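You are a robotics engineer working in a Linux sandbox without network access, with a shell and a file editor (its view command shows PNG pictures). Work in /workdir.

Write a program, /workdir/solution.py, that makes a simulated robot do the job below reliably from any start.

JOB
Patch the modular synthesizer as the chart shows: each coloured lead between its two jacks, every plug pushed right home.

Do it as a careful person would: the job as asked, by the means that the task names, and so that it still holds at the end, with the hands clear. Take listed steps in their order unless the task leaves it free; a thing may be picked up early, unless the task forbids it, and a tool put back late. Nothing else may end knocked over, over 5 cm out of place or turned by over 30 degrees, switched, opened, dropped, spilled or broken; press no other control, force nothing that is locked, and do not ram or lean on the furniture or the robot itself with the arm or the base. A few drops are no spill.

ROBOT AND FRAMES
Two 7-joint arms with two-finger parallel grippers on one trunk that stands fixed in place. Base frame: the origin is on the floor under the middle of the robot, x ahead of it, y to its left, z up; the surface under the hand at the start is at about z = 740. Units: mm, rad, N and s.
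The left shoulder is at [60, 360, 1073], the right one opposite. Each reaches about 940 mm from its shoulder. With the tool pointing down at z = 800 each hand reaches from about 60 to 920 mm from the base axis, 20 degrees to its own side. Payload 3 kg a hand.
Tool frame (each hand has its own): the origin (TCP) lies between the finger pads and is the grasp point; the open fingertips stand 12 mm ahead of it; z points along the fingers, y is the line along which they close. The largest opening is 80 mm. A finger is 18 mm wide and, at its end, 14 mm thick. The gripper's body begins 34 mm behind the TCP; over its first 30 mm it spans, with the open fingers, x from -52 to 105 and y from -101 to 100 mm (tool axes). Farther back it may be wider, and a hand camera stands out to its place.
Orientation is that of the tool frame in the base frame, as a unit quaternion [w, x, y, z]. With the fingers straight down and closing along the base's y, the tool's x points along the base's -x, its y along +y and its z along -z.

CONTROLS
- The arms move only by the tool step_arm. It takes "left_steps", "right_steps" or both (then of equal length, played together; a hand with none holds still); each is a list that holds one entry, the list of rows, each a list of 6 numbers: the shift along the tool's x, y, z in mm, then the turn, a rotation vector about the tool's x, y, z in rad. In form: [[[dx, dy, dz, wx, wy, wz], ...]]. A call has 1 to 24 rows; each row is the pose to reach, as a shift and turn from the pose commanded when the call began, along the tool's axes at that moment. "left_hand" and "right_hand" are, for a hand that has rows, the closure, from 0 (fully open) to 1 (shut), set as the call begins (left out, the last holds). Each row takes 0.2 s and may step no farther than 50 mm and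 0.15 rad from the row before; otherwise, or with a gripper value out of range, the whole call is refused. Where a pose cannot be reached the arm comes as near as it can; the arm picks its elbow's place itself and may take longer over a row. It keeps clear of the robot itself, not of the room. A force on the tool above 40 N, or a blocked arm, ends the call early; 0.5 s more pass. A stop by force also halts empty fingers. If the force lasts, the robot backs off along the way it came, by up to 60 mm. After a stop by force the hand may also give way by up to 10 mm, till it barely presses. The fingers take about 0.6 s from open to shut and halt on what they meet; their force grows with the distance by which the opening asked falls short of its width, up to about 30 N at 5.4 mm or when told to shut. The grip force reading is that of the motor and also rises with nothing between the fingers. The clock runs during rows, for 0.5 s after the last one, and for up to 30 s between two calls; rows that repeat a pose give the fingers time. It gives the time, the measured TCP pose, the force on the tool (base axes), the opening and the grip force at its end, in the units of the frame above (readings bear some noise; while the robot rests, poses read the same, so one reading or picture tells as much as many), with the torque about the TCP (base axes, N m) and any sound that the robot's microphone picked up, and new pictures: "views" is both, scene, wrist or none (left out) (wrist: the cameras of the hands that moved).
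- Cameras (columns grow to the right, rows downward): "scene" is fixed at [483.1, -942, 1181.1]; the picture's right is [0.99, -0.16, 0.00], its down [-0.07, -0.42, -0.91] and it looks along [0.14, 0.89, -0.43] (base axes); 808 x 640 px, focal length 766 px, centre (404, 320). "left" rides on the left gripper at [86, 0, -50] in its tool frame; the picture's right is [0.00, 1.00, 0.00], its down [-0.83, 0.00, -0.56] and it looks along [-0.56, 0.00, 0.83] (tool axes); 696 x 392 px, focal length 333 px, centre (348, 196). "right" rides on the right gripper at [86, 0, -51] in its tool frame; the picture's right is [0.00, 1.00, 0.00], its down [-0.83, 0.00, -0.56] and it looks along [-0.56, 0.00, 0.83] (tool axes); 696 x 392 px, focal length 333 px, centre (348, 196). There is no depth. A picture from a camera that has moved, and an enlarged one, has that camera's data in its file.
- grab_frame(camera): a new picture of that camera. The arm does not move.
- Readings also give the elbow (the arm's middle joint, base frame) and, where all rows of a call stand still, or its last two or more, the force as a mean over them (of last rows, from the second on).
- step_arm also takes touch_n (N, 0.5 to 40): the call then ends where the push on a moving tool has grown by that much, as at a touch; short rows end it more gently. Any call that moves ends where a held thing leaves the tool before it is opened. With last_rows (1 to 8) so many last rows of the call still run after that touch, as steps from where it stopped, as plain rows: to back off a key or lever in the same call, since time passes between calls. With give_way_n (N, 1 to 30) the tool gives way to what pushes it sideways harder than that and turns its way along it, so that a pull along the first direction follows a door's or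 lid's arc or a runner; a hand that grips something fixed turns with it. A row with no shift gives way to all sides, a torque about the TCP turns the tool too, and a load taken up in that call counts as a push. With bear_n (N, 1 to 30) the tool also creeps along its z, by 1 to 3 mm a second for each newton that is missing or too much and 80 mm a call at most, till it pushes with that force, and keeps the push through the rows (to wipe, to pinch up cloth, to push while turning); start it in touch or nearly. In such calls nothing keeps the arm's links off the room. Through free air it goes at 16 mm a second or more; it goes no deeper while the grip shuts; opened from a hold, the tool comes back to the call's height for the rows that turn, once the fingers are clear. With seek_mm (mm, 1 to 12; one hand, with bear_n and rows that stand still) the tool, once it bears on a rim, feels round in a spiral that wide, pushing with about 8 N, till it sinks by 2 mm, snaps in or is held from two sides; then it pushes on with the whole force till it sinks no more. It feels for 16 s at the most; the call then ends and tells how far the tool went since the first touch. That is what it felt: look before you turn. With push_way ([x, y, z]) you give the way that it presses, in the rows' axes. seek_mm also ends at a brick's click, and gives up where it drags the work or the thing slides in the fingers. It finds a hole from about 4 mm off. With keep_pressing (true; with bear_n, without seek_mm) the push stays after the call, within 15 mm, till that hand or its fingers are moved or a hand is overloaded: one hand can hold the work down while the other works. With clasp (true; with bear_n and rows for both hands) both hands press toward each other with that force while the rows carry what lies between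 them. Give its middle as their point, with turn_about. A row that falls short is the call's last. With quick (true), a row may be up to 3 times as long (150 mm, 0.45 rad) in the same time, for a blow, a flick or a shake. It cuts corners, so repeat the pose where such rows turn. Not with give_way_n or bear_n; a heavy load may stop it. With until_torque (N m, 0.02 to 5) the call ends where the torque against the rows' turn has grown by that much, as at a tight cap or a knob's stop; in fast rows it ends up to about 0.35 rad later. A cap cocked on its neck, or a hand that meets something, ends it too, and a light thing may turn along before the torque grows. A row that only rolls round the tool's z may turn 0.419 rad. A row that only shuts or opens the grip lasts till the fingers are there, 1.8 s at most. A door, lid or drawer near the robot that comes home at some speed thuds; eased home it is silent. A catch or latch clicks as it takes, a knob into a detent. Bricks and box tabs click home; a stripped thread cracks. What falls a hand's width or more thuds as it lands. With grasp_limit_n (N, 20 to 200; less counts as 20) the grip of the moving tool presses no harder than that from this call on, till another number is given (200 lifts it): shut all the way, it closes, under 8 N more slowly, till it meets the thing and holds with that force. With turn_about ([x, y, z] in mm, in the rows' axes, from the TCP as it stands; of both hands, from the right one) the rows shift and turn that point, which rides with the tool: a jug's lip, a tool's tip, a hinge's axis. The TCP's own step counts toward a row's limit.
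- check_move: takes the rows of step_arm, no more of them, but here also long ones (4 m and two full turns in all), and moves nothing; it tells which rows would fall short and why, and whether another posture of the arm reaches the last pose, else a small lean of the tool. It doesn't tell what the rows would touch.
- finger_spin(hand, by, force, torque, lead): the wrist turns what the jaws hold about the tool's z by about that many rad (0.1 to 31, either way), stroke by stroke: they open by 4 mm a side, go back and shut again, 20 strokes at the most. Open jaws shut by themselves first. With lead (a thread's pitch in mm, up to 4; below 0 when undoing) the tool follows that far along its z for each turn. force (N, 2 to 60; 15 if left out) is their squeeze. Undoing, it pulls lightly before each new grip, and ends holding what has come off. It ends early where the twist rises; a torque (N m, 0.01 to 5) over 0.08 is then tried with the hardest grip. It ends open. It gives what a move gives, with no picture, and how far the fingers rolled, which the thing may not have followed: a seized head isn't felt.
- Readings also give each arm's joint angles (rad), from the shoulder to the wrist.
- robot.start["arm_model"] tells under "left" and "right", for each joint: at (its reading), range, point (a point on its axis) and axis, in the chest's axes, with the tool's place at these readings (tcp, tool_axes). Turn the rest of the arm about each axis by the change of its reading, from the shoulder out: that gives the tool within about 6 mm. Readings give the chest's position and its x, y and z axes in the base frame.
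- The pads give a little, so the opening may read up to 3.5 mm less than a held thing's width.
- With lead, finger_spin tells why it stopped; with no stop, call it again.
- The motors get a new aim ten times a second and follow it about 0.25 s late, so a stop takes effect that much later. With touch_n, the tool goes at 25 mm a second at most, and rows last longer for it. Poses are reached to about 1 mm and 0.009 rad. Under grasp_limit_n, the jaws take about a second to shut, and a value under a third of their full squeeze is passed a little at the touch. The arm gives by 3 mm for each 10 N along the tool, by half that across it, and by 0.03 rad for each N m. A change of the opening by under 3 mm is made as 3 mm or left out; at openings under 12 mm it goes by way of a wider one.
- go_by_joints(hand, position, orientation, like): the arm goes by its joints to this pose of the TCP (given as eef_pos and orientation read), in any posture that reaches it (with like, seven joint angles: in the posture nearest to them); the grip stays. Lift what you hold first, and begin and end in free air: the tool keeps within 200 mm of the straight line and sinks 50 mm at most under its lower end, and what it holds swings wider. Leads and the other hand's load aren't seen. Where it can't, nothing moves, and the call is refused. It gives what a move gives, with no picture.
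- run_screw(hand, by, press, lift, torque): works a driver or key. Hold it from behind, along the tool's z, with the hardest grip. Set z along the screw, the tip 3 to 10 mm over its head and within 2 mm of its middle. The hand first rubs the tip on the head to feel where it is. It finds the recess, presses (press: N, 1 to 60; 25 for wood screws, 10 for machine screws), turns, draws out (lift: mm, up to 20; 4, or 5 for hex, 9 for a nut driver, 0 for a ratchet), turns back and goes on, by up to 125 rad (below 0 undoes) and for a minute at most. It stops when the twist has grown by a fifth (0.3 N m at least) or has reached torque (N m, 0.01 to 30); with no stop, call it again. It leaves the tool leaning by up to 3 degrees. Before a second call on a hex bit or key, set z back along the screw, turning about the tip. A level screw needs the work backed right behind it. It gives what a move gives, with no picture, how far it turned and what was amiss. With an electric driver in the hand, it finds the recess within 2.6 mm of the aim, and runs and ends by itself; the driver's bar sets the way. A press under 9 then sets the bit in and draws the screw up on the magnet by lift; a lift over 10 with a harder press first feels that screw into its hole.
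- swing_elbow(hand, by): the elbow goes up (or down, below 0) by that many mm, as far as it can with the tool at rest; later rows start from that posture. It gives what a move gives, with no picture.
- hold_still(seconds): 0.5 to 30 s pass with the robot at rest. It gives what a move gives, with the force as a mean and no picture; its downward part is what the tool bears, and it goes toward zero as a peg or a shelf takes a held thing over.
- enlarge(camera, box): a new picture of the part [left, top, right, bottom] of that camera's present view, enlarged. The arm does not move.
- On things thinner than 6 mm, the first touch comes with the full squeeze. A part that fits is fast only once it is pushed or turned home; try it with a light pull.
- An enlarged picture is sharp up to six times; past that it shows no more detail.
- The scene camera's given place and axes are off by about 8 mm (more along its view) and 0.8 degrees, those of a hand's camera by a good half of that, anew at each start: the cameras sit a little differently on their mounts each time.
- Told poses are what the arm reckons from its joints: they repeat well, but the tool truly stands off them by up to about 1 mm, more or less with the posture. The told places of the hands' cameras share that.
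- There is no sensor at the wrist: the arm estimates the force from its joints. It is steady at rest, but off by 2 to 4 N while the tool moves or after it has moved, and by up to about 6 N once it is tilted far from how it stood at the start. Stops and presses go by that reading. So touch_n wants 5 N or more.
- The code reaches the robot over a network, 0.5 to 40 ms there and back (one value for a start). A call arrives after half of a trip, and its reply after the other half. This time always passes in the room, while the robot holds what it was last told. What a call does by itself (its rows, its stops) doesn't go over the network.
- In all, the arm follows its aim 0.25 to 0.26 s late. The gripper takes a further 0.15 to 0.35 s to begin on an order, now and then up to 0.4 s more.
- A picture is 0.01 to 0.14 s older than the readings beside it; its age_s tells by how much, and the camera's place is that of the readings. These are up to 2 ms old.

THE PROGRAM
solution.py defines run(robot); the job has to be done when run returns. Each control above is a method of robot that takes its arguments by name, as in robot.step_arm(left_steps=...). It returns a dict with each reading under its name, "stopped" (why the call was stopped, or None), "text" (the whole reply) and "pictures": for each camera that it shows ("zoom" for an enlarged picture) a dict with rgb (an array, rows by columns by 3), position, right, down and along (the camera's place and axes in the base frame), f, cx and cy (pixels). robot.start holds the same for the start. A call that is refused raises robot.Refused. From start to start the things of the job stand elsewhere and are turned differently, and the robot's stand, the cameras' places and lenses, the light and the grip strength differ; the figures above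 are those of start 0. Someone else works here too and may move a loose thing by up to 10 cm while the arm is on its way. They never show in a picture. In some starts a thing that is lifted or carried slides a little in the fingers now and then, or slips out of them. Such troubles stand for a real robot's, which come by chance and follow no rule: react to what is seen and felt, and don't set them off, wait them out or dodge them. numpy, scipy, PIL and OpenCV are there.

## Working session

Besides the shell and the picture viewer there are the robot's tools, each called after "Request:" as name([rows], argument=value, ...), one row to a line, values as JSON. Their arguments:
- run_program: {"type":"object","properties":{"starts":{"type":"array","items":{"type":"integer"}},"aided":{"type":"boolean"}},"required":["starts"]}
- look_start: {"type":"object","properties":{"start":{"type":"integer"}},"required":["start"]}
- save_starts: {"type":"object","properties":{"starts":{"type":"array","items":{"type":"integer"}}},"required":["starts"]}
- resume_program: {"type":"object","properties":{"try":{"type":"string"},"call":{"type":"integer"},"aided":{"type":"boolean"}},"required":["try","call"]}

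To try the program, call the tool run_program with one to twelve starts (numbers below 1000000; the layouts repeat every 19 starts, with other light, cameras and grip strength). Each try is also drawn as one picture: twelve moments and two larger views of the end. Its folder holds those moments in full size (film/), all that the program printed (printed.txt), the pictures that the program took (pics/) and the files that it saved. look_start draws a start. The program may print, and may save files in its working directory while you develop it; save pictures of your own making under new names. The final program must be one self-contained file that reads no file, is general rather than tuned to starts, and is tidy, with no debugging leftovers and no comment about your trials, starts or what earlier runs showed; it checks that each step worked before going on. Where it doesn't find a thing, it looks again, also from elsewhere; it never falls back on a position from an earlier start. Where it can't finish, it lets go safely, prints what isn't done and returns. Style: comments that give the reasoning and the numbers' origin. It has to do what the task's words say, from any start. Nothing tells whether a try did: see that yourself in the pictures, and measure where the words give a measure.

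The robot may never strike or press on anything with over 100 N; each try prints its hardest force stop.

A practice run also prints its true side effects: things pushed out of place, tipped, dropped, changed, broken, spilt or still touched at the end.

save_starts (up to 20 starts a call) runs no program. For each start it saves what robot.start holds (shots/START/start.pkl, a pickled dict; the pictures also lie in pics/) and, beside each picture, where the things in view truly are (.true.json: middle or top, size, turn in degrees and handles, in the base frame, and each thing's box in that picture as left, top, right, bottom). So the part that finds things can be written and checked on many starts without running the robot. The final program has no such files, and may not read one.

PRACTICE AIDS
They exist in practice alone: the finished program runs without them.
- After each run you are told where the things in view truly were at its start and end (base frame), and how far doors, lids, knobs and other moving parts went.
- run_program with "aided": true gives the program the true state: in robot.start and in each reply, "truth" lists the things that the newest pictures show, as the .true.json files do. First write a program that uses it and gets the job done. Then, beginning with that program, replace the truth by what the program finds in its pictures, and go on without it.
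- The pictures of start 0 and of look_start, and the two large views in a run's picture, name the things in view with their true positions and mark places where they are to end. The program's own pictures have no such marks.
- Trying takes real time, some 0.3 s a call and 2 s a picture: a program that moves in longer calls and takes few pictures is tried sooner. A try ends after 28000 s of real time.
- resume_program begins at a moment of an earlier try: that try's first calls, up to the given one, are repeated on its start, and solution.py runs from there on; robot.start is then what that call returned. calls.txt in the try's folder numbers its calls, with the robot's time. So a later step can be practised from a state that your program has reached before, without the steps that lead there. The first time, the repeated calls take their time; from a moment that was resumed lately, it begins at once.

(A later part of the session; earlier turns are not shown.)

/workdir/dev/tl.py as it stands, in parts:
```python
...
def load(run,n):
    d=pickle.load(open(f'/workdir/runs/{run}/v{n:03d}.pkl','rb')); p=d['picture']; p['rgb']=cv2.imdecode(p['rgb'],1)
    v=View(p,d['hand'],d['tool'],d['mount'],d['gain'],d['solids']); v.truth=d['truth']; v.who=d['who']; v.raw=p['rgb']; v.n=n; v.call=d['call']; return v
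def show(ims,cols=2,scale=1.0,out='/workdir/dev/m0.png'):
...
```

```bash
cd /workdir; for s in 32 37 57 45 40 50; do echo == $s; grep -n "_spy_go\|ROUND" runs/039_start$s/log.txt | cut -c1-230; ls runs/039_start$s | grep trail; done
```

```text
== 32
42:ROUND green anchor None jack 1 ('right', array([ 511.4, -133.3,  745.7]), -157, 0, True) pinned True
44:    c30 t=44.7 _spy_go R p=[ 511.5 -133.2  942.9] F=[0.2 0.4 0.3] op=0.0 q=[-0.1  0.1  0.6  2.4 -0.1  0.7  0.1] ey=-326   
45:    c31 t=46.7 _spy_go R p=[ 525.5 -165.3  821.8] F=[-0.6  1.1 -0.5] op=20.0 q=[-0.1  0.4  0.5  2.4 -0.4  0.5  0.3] ey=-345 {'right_hand': 0.74}  
47:    c33 t=48.2 _spy_go R p=[ 497.8 -101.2  822.6] F=[ 0.3 -0.4  1. ] op=20.0 q=[ 0.   0.4  0.5  2.3 -0.4  0.5  0.4] ey=-320 {'right_hand': 0.74}  
50:    c35 t=51.1 _spy_go R p=[ 513.  -134.2  796.9] F=[-0.5  2.2  2.5] op=20.0 q=[-0.   0.5  0.4  2.3 -0.4  0.4  0.4] ey=-330 {'right_hand': 0.74}  
51:    c36 t=52.4 _spy_go R p=[ 512.3 -133.9  766.9] F=[-0.1 -0.2 -0.6] op=20.0 q=[ 0.   0.5  0.4  2.3 -0.5  0.4  0.4] ey=-323   
52:    c37 t=54.1 _spy_go R p=[ 512.5 -133.7  755.1] F=[-2.1  0.3  0.3] op=20.0 q=[ 0.1  0.6  0.3  2.3 -0.5  0.3  0.4] ey=-319 {'touch_n': 6}  
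53:    c38 t=56.3 _spy_go R p=[ 513.  -133.6  752.4] F=[-1.7  0.7  2.3] op=20.0 q=[ 0.1  0.6  0.3  2.3 -0.5  0.3  0.5] ey=-318 {'touch_n': 6}  
56:    c41 t=62.6 _spy_go L p=[679.  102.5 954.5] F=[-1.  -2.3  0.7] op=14.0 q=[-0.   0.5  0.5  1.7 -0.3  1.   0.6] ey=328 {'left_hand': 0.82}  
57:    c42 t=65.1 _spy_go L p=[679.3 102.4 816.6] F=[-1.3 -1.2  2.4] op=14.0 q=[ 0.   0.8  0.4  1.7 -0.4  0.8  0.6] ey=321   
58:    c43 t=66.7 _spy_go L p=[679.3 102.1 806.3] F=[ 0.4 -1.5  1.5] op=14.0 q=[ 0.   0.8  0.4  1.7 -0.4  0.8  0.6] ey=320 {'touch_n': 6}  
59:    c44 t=68.6 _spy_go L p=[679.5 102.  804.7] F=[ 0.4 -1.6  3.7] op=14.0 q=[ 0.   0.8  0.4  1.7 -0.4  0.8  0.6] ey=319 {'touch_n': 6}  
63:    c48 t=72.7 _spy_go R p=[ 512.6 -134.6  766.2] F=[-0.5  0.1  0.3] op=10.0 q=[ 0.   0.5  0.3  2.3 -0.5  0.4  0.4] ey=-322   
64:    c49 t=76.6 _spy_go R p=[ 353.7 -338.6  766.3] F=[-1.9 -0.2  1.3] op=10.0 q=[-0.   0.2 -0.1  2.9 -0.8 -0.   0.3] ey=-374   
65:    c50 t=81.0 _spy_go R p=[ 419.6 -339.2 1085.8] F=[ 0.3  1.9 -1.3] op=10.0 q=[-0.5 -0.7  0.5  2.6  0.3  1.2 -0.6] ey=-266   
68:    c53 t=85.8 _spy_go L p=[678.8 101.1 854.3] F=[-0.4 -1.8  0.3] op=20.0 q=[-0.   0.7  0.5  1.7 -0.4  0.8  0.6] ey=326   
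69:    c54 t=87.5 _spy_go L p=[ 679.2  100.6 1000.5] F=[-0.2 -1.   0. ] op=20.0 q=[-0.1  0.5  0.5  1.6 -0.3  1.1  0.5] ey=329   
72:    c57 t=96.1 _spy_go L p=[ 383.6   96.3 1165.6] F=[-0.2 -1.8  0.7] op=32.0 q=[-0.3 -0.8  0.6  2.6  1.3  1.4  1.3] ey=258 {'left_hand': 0.6}  
74:    c59 t=98.1 _spy_go L p=[ 583.2   96.8 1165.8] F=[-1.4 -1.4 -0.1] op=32.0 q=[-0.6 -0.1  0.8  2.   1.   1.1  1.4] ey=329 {'left_hand': 0.6}  
77:    c61 t=100.5 _spy_go L p=[ 481.1   34.3 1148.5] F=[-0.3 -1.1  0.2] op=32.0 q=[-0.5 -0.4  0.8  2.3  1.3  1.2  1.3] ey=276   
78:    c62 t=102.3 _spy_go L p=[ 481.9   19.6 1112. ] F=[-0.4 -1.3  1.5] op=32.0 q=[-0.4 -0.3  0.9  2.3  1.3  1.   1.3] ey=282   
79:    c63 t=103.8 _spy_go L p=[ 481.3   17.3 1104. ] F=[-0.2 -1.9  2. ] op=32.0 q=[-0.4 -0.3  0.9  2.3  1.3  1.   1.3] ey=283 {'touch_n': 8}  
82:    c66 t=108.4 _spy_go R p=[ 483.  -113.8 1114.9] F=[0.6 0.6 1.6] op=30.0 q=[ 0.2 -0.3  0.1  2.4  1.1  1.  -1.9] ey=-355   
84:    c68 t=116.1 _spy_go L p=[ 414.8   61.2 1094.6] F=[ 0.8 -2.5  0.3] op=9.8 q=[-0.2 -0.6  0.7  2.5  0.9  1.  -0.6] ey=281   
85:    c69 t=120.6 _spy_go L p=[ 347.1  105.8 1085.7] F=[ 1.3 -2.1  1. ] op=9.8 q=[ 0.2 -0.7  0.6  2.6  0.2  1.1 -2.3] ey=339   
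86:    v025 left _spy_go f=333
87:    c73 t=123.9 _spy_go L p=[ 357.4  107.8 1025.7] F=[ 0.3 -1.3  1.9] op=9.8 q=[ 0.1 -0.6  0.6  2.7  0.3  0.9 -2.3] ey=326   
88:    v026 left _spy_go f=333
89:    c76 t=126.5 _spy_go L p=[461.7 141.8 914.7] F=[-0.8 -1.7  2.2] op=9.8 q=[-0.2 -0.   0.7  2.6 -0.2  0.5 -2.1] ey=318   
90:    v027 left _spy_go f=333
91:    c79 t=129.1 _spy_go L p=[614.7 187.8 902.4] F=[-1.  -2.1  0.7] op=9.8 q=[-0.3  0.4  0.6  2.2 -0.5  0.6 -2.1] ey=361   
93:    c81 t=131.8 _spy_go L p=[614.7 188.  848.9] F=[ 0.5 -0.7  1.8] op=9.8 q=[-0.2  0.5  0.5  2.2 -0.6  0.5 -2. ] ey=363   
95:    c83 t=133.5 _spy_go L p=[613.9 188.6 834.7] F=[-0.5 -0.8  3.4] op=9.8 q=[-0.2  0.5  0.5  2.2 -0.6  0.5 -2. ] ey=362   
109:    c95 t=152.7 _spy_go L p=[614.4 188.3 863.7] F=[-0.1 -1.8 -0.5] op=19.2 q=[-0.2  0.4  0.5  2.2 -0.6  0.5 -2. ] ey=362   
110:    c96 t=154.6 _spy_go L p=[614.6 188.7 987.5] F=[-0.6 -2.5  1.2] op=19.2 q=[-0.3  0.2  0.7  2.1 -0.3  0.8 -2.3] ey=351   
s0072_trail.jpg
s0075_trail.jpg
s0078_trail.jpg
== 37
42:ROUND purple anchor None jack 11 ('left', array([480.6, 143.6, 746.8]), 147, 0, True) pinned True
44:    c30 t=45.0 _spy_go L p=[480.9 142.9 943.9] F=[ 0.   0.3 -1. ] op=0.0 q=[-0.2 -0.   0.7  2.5  0.   0.7 -0.1] ey=320   
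45:    c31 t=46.7 _spy_go L p=[461.2 114.4 823.5] F=[-0.2  0.  -0.4] op=20.1 q=[-0.1  0.3  0.6  2.5 -0.5  0.4  0.3] ey=332 {'left_hand': 0.74}  
47:    c33 t=48.0 _spy_go L p=[500.5 173.1 822.9] F=[-0.4  0.5 -0.9] op=20.1 q=[-0.2  0.3  0.6  2.5 -0.4  0.4  0.1] ey=355 {'left_hand': 0.74}  
50:    c35 t=50.5 _spy_go L p=[483.3 141.4 798.5] F=[-0.3  1.5 -0.9] op=20.1 q=[-0.1  0.4  0.5  2.4 -0.5  0.4  0.3] ey=339 {'left_hand': 0.74}  
51:    c36 t=51.9 _spy_go L p=[483.9 141.5 768.1] F=[-0.2  0.4 -0.6] op=20.1 q=[-0.   0.5  0.4  2.4 -0.6  0.3  0.4] ey=332   
52:    c37 t=53.5 _spy_go L p=[484.2 141.7 756.7] F=[ 1.1  0.  -1.5] op=20.1 q=[ 0.   0.5  0.4  2.4 -0.6  0.3  0.4] ey=329 {'touch_n': 6}  
53:    c38 t=55.9 _spy_go L p=[483.7 142.2 752.2] F=[0.  1.  2.2] op=20.1 q=[ 0.   0.5  0.4  2.4 -0.6  0.3  0.4] ey=327 {'touch_n': 6}  
57:    c42 t=62.2 _spy_go R p=[658.8 -86.4 955.6] F=[0.6 0.4 0. ] op=13.9 q=[-0.1  0.5  0.6  1.7 -0.3  1.   0.6] ey=-329 {'right_hand': 0.82}  
58:    c43 t=64.7 _spy_go R p=[660.1 -87.2 817.7] F=[-0.4  0.4 -0.4] op=13.9 q=[ 0.   0.7  0.4  1.8 -0.4  0.7  0.7] ey=-317   
59:    c44 t=66.2 _spy_go R p=[659.4 -87.  808. ] F=[-0.2  0.9  0. ] op=13.9 q=[ 0.   0.8  0.4  1.8 -0.4  0.7  0.7] ey=-316 {'touch_n': 6}  
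60:    c45 t=68.3 _spy_go R p=[659.  -87.  804.9] F=[0.7 0.1 2.6] op=13.9 q=[ 0.   0.8  0.4  1.7 -0.5  0.7  0.7] ey=-319 {'touch_n': 6}  
64:    c49 t=72.3 _spy_go L p=[484.9 141.1 767.9] F=[ 2.3 -1.6 -1.9] op=10.2 q=[-0.   0.5  0.4  2.4 -0.6  0.3  0.4] ey=331   
65:    c50 t=76.2 _spy_go L p=[356.1 369.1 766.8] F=[ 0.4 -0.8 -0.5] op=10.2 q=[-0.2  0.3 -0.1  2.9 -1.  -0.   0.1] ey=398   
66:    c51 t=80.7 _spy_go L p=[ 420.4  369.2 1086.2] F=[ 0.6  1.1 -2.5] op=10.2 q=[-0.6 -0.7  0.5  2.6  0.3  1.2 -0.9] ey=243   
69:    c54 t=84.4 _spy_go R p=[659.1 -86.7 854.6] F=[-1.3  0.1  0.3] op=20.1 q=[ 0.   0.7  0.5  1.8 -0.4  0.8  0.7] ey=-322   
70:    c55 t=86.1 _spy_go R p=[ 659.4  -86.6 1000.7] F=[ 0.2  0.4 -0.2] op=20.1 q=[-0.1  0.5  0.6  1.7 -0.3  1.1  0.6] ey=-330   
73:    c58 t=94.4 _spy_go R p=[ 364.4  -96.9 1167.4] F=[-1.3 -0.8 -1.2] op=32.0 q=[-0.4 -0.9  0.6  2.6  1.3  1.5  1.4] ey=-246 {'right_hand': 0.6}  
75:    c60 t=96.4 _spy_go R p=[ 564.5  -96.6 1167.3] F=[-1.5 -0.7 -1.4] op=32.0 q=[-0.6 -0.2  0.8  2.1  1.1  1.2  1.3] ey=-313 {'right_hand': 0.6}  
78:    c62 t=99.2 _spy_go R p=[ 463.6  -33.5 1150. ] F=[-0.3 -0.1 -1.7] op=32.0 q=[-0.5 -0.5  0.8  2.3  1.3  1.2  1.3] ey=-260   
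79:    c63 t=100.8 _spy_go R p=[ 463.   -18.6 1114.6] F=[-0.5 -0.8 -1.2] op=32.0 q=[-0.5 -0.4  0.9  2.4  1.4  1.1  1.3] ey=-264   
80:    c64 t=102.3 _spy_go R p=[ 463.2  -16.  1105.6] F=[-0.7 -0.6 -1.3] op=32.0 q=[-0.5 -0.4  0.9  2.4  1.4  1.1  1.3] ey=-262 {'touch_n': 8}  
83:    c67 t=107.3 _spy_go L p=[ 464.3  114.  1115.7] F=[ 0.1 -0.6 -3. ] op=30.3 q=[ 0.2 -0.4  0.1  2.5  1.1  1.  -1.9] ey=360   
85:    c69 t=115.3 _spy_go R p=[ 404.3  -42.7 1096.1] F=[-0.9 -0.1  0. ] op=10.2 q=[-0.3 -0.6  0.8  2.5  0.9  1.  -0.6] ey=-265   
86:    c70 t=120.0 _spy_go R p=[ 347.1  -68.6 1086.4] F=[-0.9  0.2  1. ] op=10.2 q=[ 0.1 -0.6  0.7  2.5  0.3  1.  -2.4] ey=-324   
87:    v025 right _spy_go f=333
88:    c74 t=123.3 _spy_go R p=[ 356.9  -69.9 1025.9] F=[-0.2  0.1 -0.7] op=10.2 q=[ 0.1 -0.5  0.7  2.6  0.3  0.8 -2.4] ey=-311   
89:    v026 right _spy_go f=333
90:    c77 t=125.8 _spy_go R p=[465.4 -86.3 916.3] F=[-1.   0.4  0.7] op=10.2 q=[-0.3  0.1  0.9  2.5 -0.3  0.5 -2.1] ey=-321   
91:    v027 right _spy_go f=333
92:    c80 t=128.0 _spy_go R p=[ 593.3 -102.5  902.7] F=[ 0.4  0.9 -0.3] op=10.2 q=[-0.2  0.4  0.7  2.1 -0.6  0.6 -2.1] ey=-353   
94:    c82 t=130.8 _spy_go R p=[ 593.4 -104.4  848.1] F=[0.3 0.3 1.8] op=10.2 q=[-0.2  0.5  0.6  2.1 -0.7  0.6 -2. ] ey=-350   
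96:    c84 t=132.4 _spy_go R p=[ 593.3 -102.7  835. ] F=[-0.1  0.4  0.9] op=10.2 q=[-0.1  0.6  0.6  2.1 -0.8  0.6 -2. ] ey=-348   
111:    c97 t=154.9 _spy_go R p=[ 594.3 -103.   862.1] F=[0.8 0.4 0.5] op=19.4 q=[-0.2  0.5  0.6  2.1 -0.7  0.6 -2. ] ey=-346   
112:    c98 t=156.8 _spy_go R p=[ 595.  -103.   988.2] F=[ 1.3 -0.6  0.9] op=19.4 q=[-0.3  0.3  0.8  2.1 -0.4  0.8 -2.2] ey=-343   
s0073_trail.jpg
s0076_trail.jpg
s0079_trail.jpg
== 57
42:ROUND purple anchor None jack 11 ('left', array([494.3, 125.7, 745.7]), 172, 0, True) pinned True
44:    c30 t=41.1 _spy_go L p=[494.  126.  943.1] F=[ 0.4 -1.4 -0.3] op=0.0 q=[-0.2  0.   0.7  2.4 -0.   0.7  0.4] ey=323   
45:    c31 t=42.9 _spy_go L p=[489.   91.4 821.4] F=[-2.2  0.2 -0.5] op=19.9 q=[-0.   0.4  0.6  2.4 -0.5  0.5  0.7] ey=325 {'left_hand': 0.74}  
47:    c33 t=44.2 _spy_go L p=[500.3 160.3 822.9] F=[-2.5  0.  -1.7] op=19.9 q=[-0.2  0.4  0.5  2.4 -0.4  0.4  0.6] ey=348 {'left_hand': 0.74}  
50:    c35 t=46.6 _spy_go L p=[494.2 127.3 797.4] F=[-1.5 -0.2 -0.4] op=19.9 q=[-0.1  0.5  0.5  2.4 -0.6  0.4  0.7] ey=340 {'left_hand': 0.74}  
51:    c36 t=47.9 _spy_go L p=[493.9 128.4 766.7] F=[-1.7 -0.4 -0.4] op=19.9 q=[-0.   0.5  0.4  2.4 -0.6  0.4  0.7] ey=333   
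52:    c37 t=49.6 _spy_go L p=[495.3 128.1 755.3] F=[-2.  -1.4  0.8] op=19.9 q=[-0.   0.6  0.4  2.3 -0.6  0.4  0.7] ey=330 {'touch_n': 6}  
53:    c38 t=51.9 _spy_go L p=[494.1 128.3 752.6] F=[-2.1 -1.5  1.4] op=19.9 q=[-0.   0.6  0.4  2.3 -0.7  0.3  0.7] ey=329 {'touch_n': 6}  stopped in row 8 (left hand): the force on the tool changed by as much as was asked; the co
55:    c40 t=56.5 _spy_go R p=[ 674.4 -136.8  954.1] F=[-1.  -0.4 -0.7] op=14.0 q=[-0.1  0.5  0.5  1.8 -0.3  1.   0.5] ey=-345 {'right_hand': 0.82}  
56:    c41 t=59.0 _spy_go R p=[ 674.  -136.9  815.7] F=[-0.3  0.1 -0.8] op=14.0 q=[-0.   0.7  0.4  1.8 -0.4  0.7  0.6] ey=-338   
57:    c42 t=60.5 _spy_go R p=[ 674.4 -136.8  807.8] F=[-0.1  0.2 -0.5] op=14.0 q=[-0.   0.7  0.4  1.8 -0.4  0.7  0.6] ey=-337 {'touch_n': 6}  
58:    c43 t=62.9 _spy_go R p=[ 673.9 -136.6  804. ] F=[-0.7 -0.3  2.5] op=14.0 q=[-0.   0.7  0.4  1.8 -0.4  0.7  0.6] ey=-337 {'touch_n': 6}  
62:    c47 t=66.9 _spy_go L p=[495.5 127.6 765.5] F=[ 1.6 -4.1 -1.2] op=10.1 q=[-0.   0.5  0.4  2.3 -0.6  0.4  0.7] ey=332   
63:    c48 t=70.4 _spy_go L p=[279.1 180.4 766.5] F=[-1.2  1.1 -0.7] op=10.1 q=[ 0.4  0.3 -0.   2.9 -1.2 -0.   1.3] ey=296   
64:    c49 t=75.2 _spy_go L p=[ 419.6  179.1 1085.8] F=[-1.9 -0.2 -1. ] op=10.1 q=[-0.1 -0.5  0.5  2.5  0.3  1.1 -0. ] ey=304   
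67:    c52 t=79.1 _spy_go R p=[ 673.6 -136.   854.1] F=[-0.5  0.  -1.8] op=19.9 q=[-0.1  0.7  0.5  1.8 -0.4  0.8  0.6] ey=-342   
68:    c53 t=80.8 _spy_go R p=[ 672.  -136.  1000.5] F=[-0.3  0.5 -0.8] op=19.9 q=[-0.1  0.4  0.5  1.7 -0.3  1.   0.5] ey=-342   
71:    c56 t=90.2 _spy_go R p=[ 375.7  -95.2 1163.1] F=[-0.6  1.7 -0.3] op=32.2 q=[-0.4 -0.8  0.6  2.6  1.3  1.5  1.3] ey=-250 {'right_hand': 0.6}  
73:    c58 t=92.4 _spy_go R p=[ 577.1  -97.2 1166.5] F=[0.1 2.4 0.1] op=32.2 q=[-0.6 -0.1  0.8  2.1  1.   1.2  1.4] ey=-324 {'right_hand': 0.6}  
76:    c60 t=95.1 _spy_go R p=[ 475.2  -35.4 1145.6] F=[-0.2  1.5  0. ] op=32.2 q=[-0.5 -0.4  0.8  2.3  1.3  1.2  1.3] ey=-268   
77:    c61 t=96.8 _spy_go R p=[ 476.2  -21.2 1110.3] F=[-0.6  1.3  0.2] op=32.2 q=[-0.5 -0.3  0.9  2.3  1.3  1.1  1.3] ey=-274   
78:    c62 t=98.3 _spy_go R p=[ 476.3  -19.8 1102.4] F=[-0.5  1.6  0.2] op=32.2 q=[-0.5 -0.3  0.9  2.3  1.3  1.1  1.3] ey=-276 {'touch_n': 8}  
81:    c65 t=103.0 _spy_go L p=[ 476.7  114.4 1115.7] F=[-1.7  1.1 -3.6] op=30.1 q=[ 0.2 -0.3  0.1  2.4  1.1  1.  -1.9] ey=354   
83:    c67 t=111.2 _spy_go R p=[ 412.9  -37.1 1094. ] F=[-0.2  0.6 -0.3] op=10.1 q=[-0.3 -0.5  0.8  2.4  0.9  1.  -0.6] ey=-271   
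84:    c68 t=115.9 _spy_go R p=[ 349.3  -56.  1085. ] F=[-0.9 -0.4 -0.8] op=10.1 q=[ 0.1 -0.5  0.7  2.5  0.3  1.1 -2.4] ey=-318   
85:    v025 right _spy_go f=333
86:    c72 t=119.2 _spy_go R p=[ 359.9  -56.6 1025.3] F=[-0.8 -0.5 -0.8] op=10.1 q=[ 0.1 -0.4  0.7  2.5  0.3  0.9 -2.4] ey=-311   
87:    v026 right _spy_go f=333
88:    c75 t=121.7 _spy_go R p=[469.1 -69.9 915. ] F=[-0.6  0.4 -0.7] op=10.1 q=[-0.1  0.1  0.7  2.4 -0.2  0.6 -2.2] ey=-317   
89:    v027 right _spy_go f=333
90:    c78 t=124.1 _spy_go R p=[607.6 -86.2 902.6] F=[-0.1 -0.8 -0.6] op=10.1 q=[-0.1  0.5  0.6  2.  -0.4  0.8 -2.2] ey=-335   
92:    c80 t=126.9 _spy_go R p=[607.3 -86.7 848. ] F=[-0.4  0.7  0.4] op=10.1 q=[-0.1  0.6  0.5  2.  -0.5  0.7 -2.2] ey=-332   
94:    c82 t=128.7 _spy_go R p=[605.6 -88.3 834. ] F=[-0.9  0.7  0.3] op=10.1 q=[-0.1  0.6  0.5  2.  -0.5  0.7 -2.2] ey=-331   
108:    c94 t=147.0 _spy_go R p=[608.  -86.6 862.2] F=[-1.  -0.4 -0.5] op=19.2 q=[-0.1  0.6  0.6  2.  -0.5  0.7 -2.2] ey=-332   
109:    c95 t=148.9 _spy_go R p=[607.3 -88.2 987.1] F=[-1.1 -0.7 -0.4] op=19.2 q=[-0.2  0.3  0.7  1.9 -0.3  0.9 -2.3] ey=-335   
s0071_trail.jpg
s0074_trail.jpg
s0077_trail.jpg
== 45
42:ROUND green anchor None jack 1 ('right', array([ 476.8, -139.8,  746.4]), -161, 0, True) pinned True
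44:    c30 t=43.7 _spy_go R p=[ 477.4 -139.9  943.4] F=[ 1.6 -1.2  0. ] op=0.0 q=[-0.1 -0.   0.6  2.5  0.   0.7  0.1] ey=-320   
45:    c31 t=45.4 _spy_go R p=[ 488.3 -173.3  822.5] F=[-0.6 -0.9  0.2] op=20.0 q=[-0.1  0.3  0.5  2.5 -0.4  0.4  0.3] ey=-342 {'right_hand': 0.74}  
47:    c33 t=46.7 _spy_go R p=[ 465.5 -107.   823.7] F=[-2.5 -0.6 -1.2] op=20.0 q=[ 0.   0.3  0.5  2.5 -0.4  0.4  0.5] ey=-318 {'right_hand': 0.74}  
50:    c35 t=49.0 _spy_go R p=[ 476.6 -139.9  797.2] F=[-0.3  0.5  0.6] op=20.0 q=[ 0.   0.4  0.4  2.5 -0.4  0.4  0.5] ey=-326 {'right_hand': 0.74}  
51:    c36 t=50.3 _spy_go R p=[ 476.5 -140.1  768.1] F=[ 0.2 -1.1  0.1] op=20.0 q=[ 0.1  0.5  0.3  2.4 -0.5  0.3  0.5] ey=-319   
52:    c37 t=52.1 _spy_go R p=[ 477.1 -140.3  756. ] F=[-0.1 -0.6 -1.2] op=20.0 q=[ 0.1  0.5  0.3  2.4 -0.5  0.3  0.5] ey=-315 {'touch_n': 6}  
53:    c38 t=54.3 _spy_go R p=[ 476.2 -139.8  752.3] F=[-2.9 -0.3 -0.4] op=20.0 q=[ 0.1  0.5  0.3  2.4 -0.5  0.3  0.5] ey=-314 {'touch_n': 6}  stopped in row 8 (right hand): the force on the tool changed by as much as was asked; t
55:    c40 t=59.1 _spy_go L p=[687.4 102.2 954.8] F=[-0.5 -0.6 -0.3] op=14.1 q=[-0.   0.6  0.5  1.6 -0.3  1.   0.6] ey=327 {'left_hand': 0.82}  
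56:    c41 t=61.6 _spy_go L p=[687.3 103.8 817.6] F=[-1.3 -0.4  0.5] op=14.1 q=[ 0.   0.8  0.4  1.7 -0.4  0.8  0.6] ey=321   
57:    c42 t=63.1 _spy_go L p=[686.5 103.  807.4] F=[-0.9  1.1  0.3] op=14.1 q=[ 0.   0.8  0.4  1.7 -0.4  0.8  0.6] ey=320 {'touch_n': 6}  
58:    c43 t=65.1 _spy_go L p=[686.9 103.1 805. ] F=[-1.1 -0.1  1.4] op=14.1 q=[ 0.   0.8  0.4  1.7 -0.4  0.8  0.6] ey=319 {'touch_n': 6}  stopped in row 7 (left hand): the force on the tool changed by as much as was asked; the co
63:    c48 t=70.1 _spy_go R p=[ 476.7 -140.2  767.3] F=[ 0.   0.2 -1.7] op=10.1 q=[ 0.1  0.5  0.3  2.4 -0.5  0.3  0.5] ey=-318   
64:    c49 t=74.0 _spy_go R p=[ 387.5 -385.1  767.4] F=[-0.9 -0.3  1.1] op=10.1 q=[-0.3  0.3  0.1  2.8 -0.7  0.   0.1] ey=-407   
65:    c50 t=78.3 _spy_go R p=[ 420.1 -383.9 1085.5] F=[ 0.8 -1.  -0.9] op=10.1 q=[-0.6 -0.7  0.5  2.6  0.3  1.2 -0.7] ey=-252   
68:    c53 t=82.2 _spy_go L p=[687.2 102.2 854.5] F=[-1.  -0.5 -1.2] op=20.0 q=[ 0.   0.7  0.4  1.7 -0.4  0.8  0.6] ey=322   
69:    c54 t=84.0 _spy_go L p=[ 687.2  102.7 1000.5] F=[-0.1  0.6 -0.6] op=20.0 q=[-0.   0.5  0.5  1.6 -0.3  1.1  0.6] ey=325   
72:    c57 t=92.5 _spy_go L p=[ 390.9   95.6 1167.4] F=[ 1.4  0.7 -0.1] op=31.9 q=[-0.3 -0.8  0.6  2.6  1.3  1.4  1.3] ey=262 {'left_hand': 0.6}  
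74:    c59 t=94.6 _spy_go L p=[ 592.6   95.  1167.4] F=[ 0.4 -1.3  1. ] op=31.9 q=[-0.5 -0.   0.8  2.   1.   1.1  1.4] ey=336 {'left_hand': 0.6}  
77:    c61 t=96.9 _spy_go L p=[ 492.4   34.9 1148.3] F=[ 1.7 -0.7 -0.2] op=31.9 q=[-0.5 -0.3  0.8  2.3  1.2  1.1  1.3] ey=283   
78:    c62 t=98.7 _spy_go L p=[ 490.9   18.8 1113.4] F=[1.6 0.6 1.2] op=31.9 q=[-0.4 -0.3  0.9  2.3  1.3  1.   1.3] ey=289   
79:    c63 t=100.2 _spy_go L p=[ 492.1   16.9 1105.7] F=[0.3 1.  0.2] op=31.9 q=[-0.4 -0.2  0.9  2.3  1.3  1.   1.3] ey=291 {'touch_n': 8}  
82:    c66 t=104.9 _spy_go R p=[ 492.5 -114.2 1115.6] F=[ 3.1 -1.8  1.2] op=30.1 q=[ 0.2 -0.3  0.1  2.4  1.1  1.  -1.9] ey=-353   
84:    c68 t=113.0 _spy_go L p=[ 422.7   82.2 1095.7] F=[ 1.3 -1.   0.5] op=9.9 q=[-0.2 -0.6  0.7  2.5  0.9  1.  -0.7] ey=285   
85:    c69 t=117.7 _spy_go L p=[ 355.1  148.  1085.7] F=[ 0.1 -0.2 -0.5] op=9.9 q=[ 0.2 -0.7  0.5  2.7  0.2  1.  -2.5] ey=351   
86:    v025 left _spy_go f=333
87:    c73 t=121.0 _spy_go L p=[ 363.3  149.9 1026.8] F=[0.2 0.9 1. ] op=9.9 q=[ 0.2 -0.6  0.5  2.8  0.2  0.8 -2.5] ey=343   
88:    v026 left _spy_go f=333
89:    c76 t=123.5 _spy_go L p=[473.2 166.1 915.3] F=[-0.1 -0.1  0. ] op=9.9 q=[-0.1 -0.   0.6  2.6 -0.2  0.4 -2.4] ey=322   
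90:    v027 left _spy_go f=333
91:    c79 t=125.9 _spy_go L p=[621.  188.7 902.3] F=[ 0.2  0.4 -0.5] op=9.9 q=[-0.2  0.3  0.5  2.2 -0.4  0.5 -2.4] ey=352   
93:    c81 t=128.8 _spy_go L p=[620.2 187.5 849.1] F=[ 0.3 -0.1 -0.2] op=9.9 q=[-0.1  0.5  0.4  2.2 -0.6  0.5 -2.2] ey=350   
95:    c83 t=130.5 _spy_go L p=[620.4 187.1 835.3] F=[-0.4  0.1 -0.7] op=9.9 q=[-0.1  0.5  0.4  2.2 -0.6  0.4 -2.2] ey=349   
107:    c93 t=146.6 _spy_go L p=[621.3 187.1 861.9] F=[ 0.9  0.9 -1. ] op=18.7 q=[-0.1  0.4  0.4  2.2 -0.5  0.5 -2.3] ey=351   
108:    c94 t=148.5 _spy_go L p=[621.9 187.3 988.4] F=[ 0.3 -0.1 -1.4] op=18.7 q=[-0.2  0.2  0.5  2.1 -0.3  0.7 -2.5] ey=346   
s0072_trail.jpg
s0075_trail.jpg
s0078_trail.jpg
== 40
42:ROUND green anchor None jack 1 ('right', array([ 479.7, -173.4,  746.1]), -168, 0, True) pinned True
44:    c30 t=43.7 _spy_go R p=[ 479.9 -173.4  943. ] F=[-1.2 -1.7  1.2] op=0.0 q=[-0.1 -0.1  0.5  2.5  0.1  0.7  0.2] ey=-324   
45:    c31 t=45.4 _spy_go R p=[ 486.5 -207.5  822.1] F=[0.  0.7 1.3] op=20.1 q=[-0.1  0.3  0.4  2.5 -0.3  0.4  0.4] ey=-348 {'right_hand': 0.74}  
47:    c33 t=46.8 _spy_go R p=[ 472.7 -138.5  823.4] F=[-2.2 -0.8  1.4] op=20.1 q=[-0.   0.3  0.4  2.5 -0.3  0.4  0.5] ey=-325 {'right_hand': 0.74}  
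50:    c35 t=49.2 _spy_go R p=[ 478.5 -172.7  796.9] F=[0.  0.5 1.5] op=20.1 q=[-0.   0.4  0.4  2.5 -0.4  0.3  0.5] ey=-334 {'right_hand': 0.74}  
51:    c36 t=50.6 _spy_go R p=[ 478.5 -172.9  767.9] F=[ 1.3 -0.4  1.4] op=20.1 q=[ 0.   0.4  0.3  2.5 -0.5  0.3  0.6] ey=-328   
52:    c37 t=52.3 _spy_go R p=[ 478.9 -172.7  755.4] F=[ 0.2 -1.1  2.9] op=20.1 q=[ 0.1  0.5  0.3  2.5 -0.5  0.2  0.6] ey=-324 {'touch_n': 6}  
53:    c38 t=54.4 _spy_go R p=[ 478.2 -172.   752.4] F=[-1.2 -0.9  5.1] op=19.8 q=[ 0.1  0.5  0.2  2.5 -0.5  0.2  0.6] ey=-322 {'touch_n': 6}  
56:    c41 t=60.2 _spy_go L p=[748.6  63.  954.9] F=[0.  0.3 0.2] op=14.1 q=[ 0.1  0.8  0.5  1.2 -0.4  1.2  0.6] ey=297 {'left_hand': 0.82}  
57:    c42 t=62.7 _spy_go L p=[747.6  60.9 817.1] F=[-0.4 -0.2 -0.1] op=14.1 q=[ 0.1  1.   0.4  1.3 -0.4  1.   0.6] ey=288   
58:    c43 t=64.2 _spy_go L p=[746.9  61.5 807. ] F=[-1.5 -0.3  0.6] op=14.1 q=[ 0.1  1.   0.4  1.3 -0.4  1.   0.6] ey=288 {'touch_n': 6}  
59:    c44 t=66.1 _spy_go L p=[747.   61.7 804.7] F=[-1.6 -0.5  3.5] op=14.1 q=[ 0.1  1.   0.4  1.2 -0.4  1.   0.6] ey=287 {'touch_n': 6}  
63:    c48 t=70.2 _spy_go R p=[ 478.5 -172.3  766. ] F=[-0.7 -0.4  0.7] op=9.9 q=[ 0.   0.4  0.3  2.5 -0.5  0.3  0.6] ey=-327   
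64:    c49 t=74.1 _spy_go R p=[ 354.5 -400.6  767.6] F=[-1.4  0.4  1.5] op=9.9 q=[-0.2  0.2 -0.1  2.9 -0.7 -0.   0.2] ey=-404   
65:    c50 t=78.5 _spy_go R p=[ 419.3 -402.1 1085.2] F=[ 0.3 -0.2  0. ] op=9.9 q=[-0.7 -0.7  0.5  2.6  0.3  1.2 -0.6] ey=-245   
68:    c53 t=82.2 _spy_go L p=[746.3  60.1 854.5] F=[-1.1 -1.3 -1.6] op=20.1 q=[ 0.1  0.9  0.4  1.3 -0.4  1.   0.6] ey=292   
69:    c54 t=83.9 _spy_go L p=[ 738.    64.2 1001. ] F=[-1.2 -0.8 -0.5] op=20.1 q=[ 0.1  0.7  0.5  1.2 -0.3  1.2  0.6] ey=298   
72:    c57 t=92.9 _spy_go L p=[ 439.7   95.8 1166.5] F=[-1.2 -1.3  2.6] op=31.9 q=[-0.4 -0.6  0.6  2.4  1.2  1.3  1.3] ey=277 {'left_hand': 0.6}  
74:    c59 t=95.0 _spy_go L p=[ 640.3   96.1 1165.9] F=[-1.7 -0.2  2.7] op=31.9 q=[-0.4  0.2  0.7  1.8  0.9  1.1  1.4] ey=357 {'left_hand': 0.6}  
77:    c61 t=97.5 _spy_go L p=[ 540.6   33.6 1148.6] F=[-1.3  0.2  4.8] op=31.9 q=[-0.3 -0.1  0.7  2.1  1.1  1.   1.4] ey=315   
78:    c62 t=99.2 _spy_go L p=[ 541.1   19.4 1112.9] F=[-0.8 -0.8  4.9] op=31.9 q=[-0.3 -0.1  0.8  2.2  1.1  0.9  1.3] ey=320   
79:    c63 t=100.7 _spy_go L p=[ 540.3   16.6 1105.1] F=[-2.2 -0.3  4.9] op=31.9 q=[-0.3 -0.   0.8  2.2  1.1  0.9  1.3] ey=320 {'touch_n': 8}  
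82:    c66 t=105.2 _spy_go R p=[ 539.5 -114.2 1115.8] F=[-0.7 -2.2 -0.1] op=30.0 q=[ 0.  -0.1  0.2  2.3  1.1  1.1 -1.9] ey=-342   
84:    c68 t=112.9 _spy_go L p=[ 482.3   16.  1094.5] F=[0.6 0.4 0.8] op=10.3 q=[-0.2 -0.2  0.8  2.3  0.6  0.8 -0.3] ey=297   
85:    c69 t=117.5 _spy_go L p=[ 425.3   16.6 1086. ] F=[ 2.2 -1.6  1.2] op=9.9 q=[-0.  -0.2  0.8  2.2  0.   1.  -1.9] ey=302   
86:    v025 left _spy_go f=333
87:    c73 t=120.7 _spy_go L p=[ 433.4   20.3 1025.3] F=[ 0.3 -0.7  0.5] op=9.9 q=[-0.  -0.1  0.8  2.3 -0.1  0.9 -1.8] ey=302   
88:    v026 left _spy_go f=333
89:    c76 t=123.3 _spy_go L p=[532.4  71.3 915.9] F=[ 0.3 -0.8 -0.7] op=9.9 q=[-0.1  0.3  0.7  2.2 -0.5  0.7 -1.7] ey=327   
90:    v027 left _spy_go f=333
91:    c79 t=125.8 _spy_go L p=[683.7 145.9 903. ] F=[-1.2 -0.6  0.1] op=9.9 q=[-0.2  0.6  0.6  1.8 -0.6  0.8 -1.9] ey=354   
93:    c81 t=128.6 _spy_go L p=[682.9 147.9 848.4] F=[ 0.9 -1.3  0.3] op=9.9 q=[-0.1  0.7  0.5  1.8 -0.7  0.7 -1.8] ey=352   
95:    c83 t=130.4 _spy_go L p=[682.5 147.1 832.7] F=[ 0.1 -0.8  0.5] op=9.9 q=[-0.1  0.7  0.5  1.8 -0.7  0.7 -1.8] ey=351   
108:    c94 t=155.7 _spy_go L p=[682.8 149.2 861.1] F=[-0.6 -0.9 -0.7] op=19.4 q=[-0.1  0.6  0.5  1.9 -0.6  0.7 -1.9] ey=354   
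109:    c95 t=157.6 _spy_go L p=[682.9 149.4 988. ] F=[ 0.4 -1.   0.4] op=19.4 q=[-0.2  0.4  0.6  1.8 -0.5  0.9 -2. ] ey=355   
s0072_trail.jpg
s0075_trail.jpg
s0078_trail.jpg
== 50
42:ROUND green anchor None jack 1 ('right', array([ 567.4, -183.3,  745.5]), 175, 0, True) pinned True
44:    c30 t=43.0 _spy_go R p=[ 567.5 -182.8  942.6] F=[-0.5 -0.4  0.2] op=0.0 q=[-0.2  0.2  0.6  2.2 -0.1  0.8  0.5] ey=-346   
45:    c31 t=44.7 _spy_go R p=[ 564.1 -219.   821.2] F=[-0.9  0.2 -0.2] op=20.1 q=[-0.2  0.4  0.5  2.3 -0.4  0.5  0.6] ey=-369 {'right_hand': 0.74}  
47:    c33 t=46.0 _spy_go R p=[ 570.6 -148.2  822.1] F=[-0.9 -1.1 -0.2] op=20.1 q=[-0.1  0.5  0.5  2.2 -0.4  0.5  0.8] ey=-343 {'right_hand': 0.74}  
50:    c35 t=49.1 _spy_go R p=[ 566.7 -182.5  797.5] F=[-1.9  0.6  0. ] op=20.1 q=[-0.1  0.5  0.4  2.2 -0.4  0.5  0.7] ey=-353 {'right_hand': 0.74}  
51:    c36 t=50.4 _spy_go R p=[ 567.  -182.1  767. ] F=[-2.3 -1.2  0.4] op=20.1 q=[-0.1  0.6  0.4  2.2 -0.5  0.4  0.8] ey=-353   
52:    c37 t=52.1 _spy_go R p=[ 566.4 -182.8  753.9] F=[-1.1  0.4 -0.1] op=20.1 q=[-0.1  0.6  0.4  2.2 -0.5  0.4  0.8] ey=-351 {'touch_n': 6}  
53:    c38 t=53.8 _spy_go R p=[ 567.1 -182.1  752.3] F=[-1.6  0.3  0.2] op=20.1 q=[-0.1  0.6  0.4  2.2 -0.5  0.4  0.8] ey=-351 {'touch_n': 6}  stopped in row 6 (right hand): the force on the tool changed by as much as was asked; t
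55:    c40 t=58.6 _spy_go L p=[738.1  72.7 953.7] F=[-0.4 -0.5  1.1] op=14.1 q=[ 0.1  0.7  0.4  1.3 -0.3  1.1  0.5] ey=295 {'left_hand': 0.82}  
56:    c41 t=61.1 _spy_go L p=[737.9  73.5 815.9] F=[ 0.4 -0.1  1.4] op=14.1 q=[ 0.1  0.9  0.3  1.3 -0.3  0.9  0.6] ey=289   
57:    c42 t=62.6 _spy_go L p=[738.6  72.4 807.4] F=[-0.8 -1.1  1. ] op=14.1 q=[ 0.2  1.   0.3  1.3 -0.4  0.9  0.6] ey=287 {'touch_n': 6}  
58:    c43 t=64.9 _spy_go L p=[737.9  73.  804.7] F=[-0.8  0.3  5.7] op=14.1 q=[ 0.2  1.   0.3  1.3 -0.4  0.9  0.6] ey=287 {'touch_n': 6}  
62:    c47 t=69.0 _spy_go R p=[ 566.1 -182.5  766.4] F=[-0.7 -0.4 -1.8] op=10.3 q=[-0.1  0.6  0.4  2.2 -0.5  0.4  0.8] ey=-352   
63:    c48 t=72.9 _spy_go R p=[ 308.3 -157.5  766.8] F=[-0.2 -0.2 -0.8] op=10.3 q=[ 0.4  0.3  0.1  2.9 -0.8  0.   1.4] ey=-292   
64:    c49 t=77.2 _spy_go R p=[ 420.2 -158.1 1085.2] F=[-1.  -0.4 -1.6] op=10.3 q=[-0.1 -0.5  0.5  2.5  0.3  1.1  0.4] ey=-312   
67:    c52 t=80.9 _spy_go L p=[737.4  72.9 854.1] F=[-0.3  0.6  0.5] op=20.1 q=[ 0.1  0.9  0.4  1.4 -0.3  1.   0.6] ey=290   
68:    c53 t=82.6 _spy_go L p=[ 737.4   72.7 1000.4] F=[0.5 0.6 0.8] op=20.1 q=[ 0.1  0.7  0.4  1.3 -0.3  1.2  0.5] ey=294   
71:    c56 t=92.8 _spy_go L p=[ 441.6   96.2 1167.3] F=[-1.1  0.2  0.2] op=31.9 q=[-0.2 -0.5  0.5  2.4  1.2  1.3  1.3] ey=301 {'left_hand': 0.6}  
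73:    c58 t=94.8 _spy_go L p=[ 640.5   94.8 1164.4] F=[-1.6  0.7  0.7] op=31.9 q=[-0.3  0.1  0.5  1.8  0.9  1.1  1.4] ey=350 {'left_hand': 0.6}  
76:    c60 t=97.5 _spy_go L p=[ 539.6   33.4 1149. ] F=[-0.2  0.4  1.1] op=31.9 q=[-0.2 -0.1  0.6  2.1  1.1  1.   1.4] ey=321   
77:    c61 t=99.2 _spy_go L p=[ 540.5   18.6 1112.4] F=[-2.   1.5  1.3] op=31.9 q=[-0.2 -0.   0.6  2.2  1.1  0.9  1.3] ey=322   
78:    c62 t=100.7 _spy_go L p=[ 539.7   16.5 1104.5] F=[-1.9 -0.4 -0.1] op=31.9 q=[-0.2 -0.   0.6  2.2  1.1  0.9  1.3] ey=322 {'touch_n': 8}  
81:    c65 t=105.4 _spy_go R p=[ 540.  -114.  1115.1] F=[-1.7  1.7  1. ] op=30.0 q=[ 0.1 -0.1  0.2  2.3  1.   1.1 -1.9] ey=-344   
83:    c67 t=113.4 _spy_go L p=[ 463.2   32.  1095.2] F=[-0.6  1.1  1. ] op=10.3 q=[-0.1 -0.3  0.6  2.3  0.7  0.8 -0.5] ey=309   
84:    c68 t=118.1 _spy_go L p=[ 385.7   47.9 1085. ] F=[ 1.2 -1.2  0.5] op=10.3 q=[ 0.2 -0.4  0.5  2.4  0.1  1.  -2.3] ey=332   
85:    v025 left _spy_go f=333
86:    c72 t=121.4 _spy_go L p=[ 396.2   49.5 1024.9] F=[ 0.8 -0.4  0.6] op=10.3 q=[ 0.2 -0.3  0.6  2.5  0.1  0.8 -2.2] ey=322   
87:    v026 left _spy_go f=333
88:    c75 t=123.9 _spy_go L p=[504.6  64.7 915.2] F=[0.1 1.4 2. ] op=10.3 q=[ 0.1  0.2  0.5  2.3 -0.3  0.6 -2.1] ey=309   
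89:    v027 left _spy_go f=333
90:    c78 t=126.5 _spy_go L p=[671.5  89.3 901.9] F=[0.  0.9 1. ] op=10.3 q=[ 0.1  0.6  0.4  1.8 -0.4  0.7 -2.3] ey=313   
92:    c80 t=129.4 _spy_go L p=[671.7  90.  849.3] F=[1.3 0.  0.7] op=10.3 q=[ 0.1  0.6  0.4  1.8 -0.5  0.6 -2.2] ey=308   
94:    c82 t=131.0 _spy_go L p=[672.   88.9 833.7] F=[0.4 0.  1.4] op=10.3 q=[ 0.1  0.7  0.3  1.8 -0.5  0.6 -2.2] ey=306   
109:    c95 t=152.8 _spy_go L p=[668.1  89.3 862.2] F=[ 1.6 -0.1  1.2] op=19.4 q=[ 0.1  0.6  0.4  1.8 -0.5  0.6 -2.2] ey=311   
110:    c96 t=154.7 _spy_go L p=[669.8  89.7 987.6] F=[-0.7 -0.1  1.6] op=19.4 q=[ 0.   0.4  0.5  1.8 -0.4  0.9 -2.3] ey=320   
s0071_trail.jpg
s0074_trail.jpg
s0077_trail.jpg
```

```bash
cd /workdir/dev; cat > t29.py <<'E'
from tl import *
ims=[]
for s in (32,37,57,45,40,50):
    for n in (25,26,27): 
        v=load(f'039_start{s}',n); v.who=str(s); ims.append(v)
show(ims,3,0.8)
ims=[]
for s in (32,37,57,45,40,50):
    for f in sorted(glob.glob(f'/workdir/runs/039_start{s}/s*_trail.jpg'))+sorted(glob.glob(f'/workdir/runs/039_start{s}/s*_insert.jpg'))[:1]:
        ims.append(cv2.imread(f)[120:560,130:620,::-1])
show(ims,6,0.7,'/workdir/dev/m1.png')
E
python3 t29.py
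```

```text
(no output)
```

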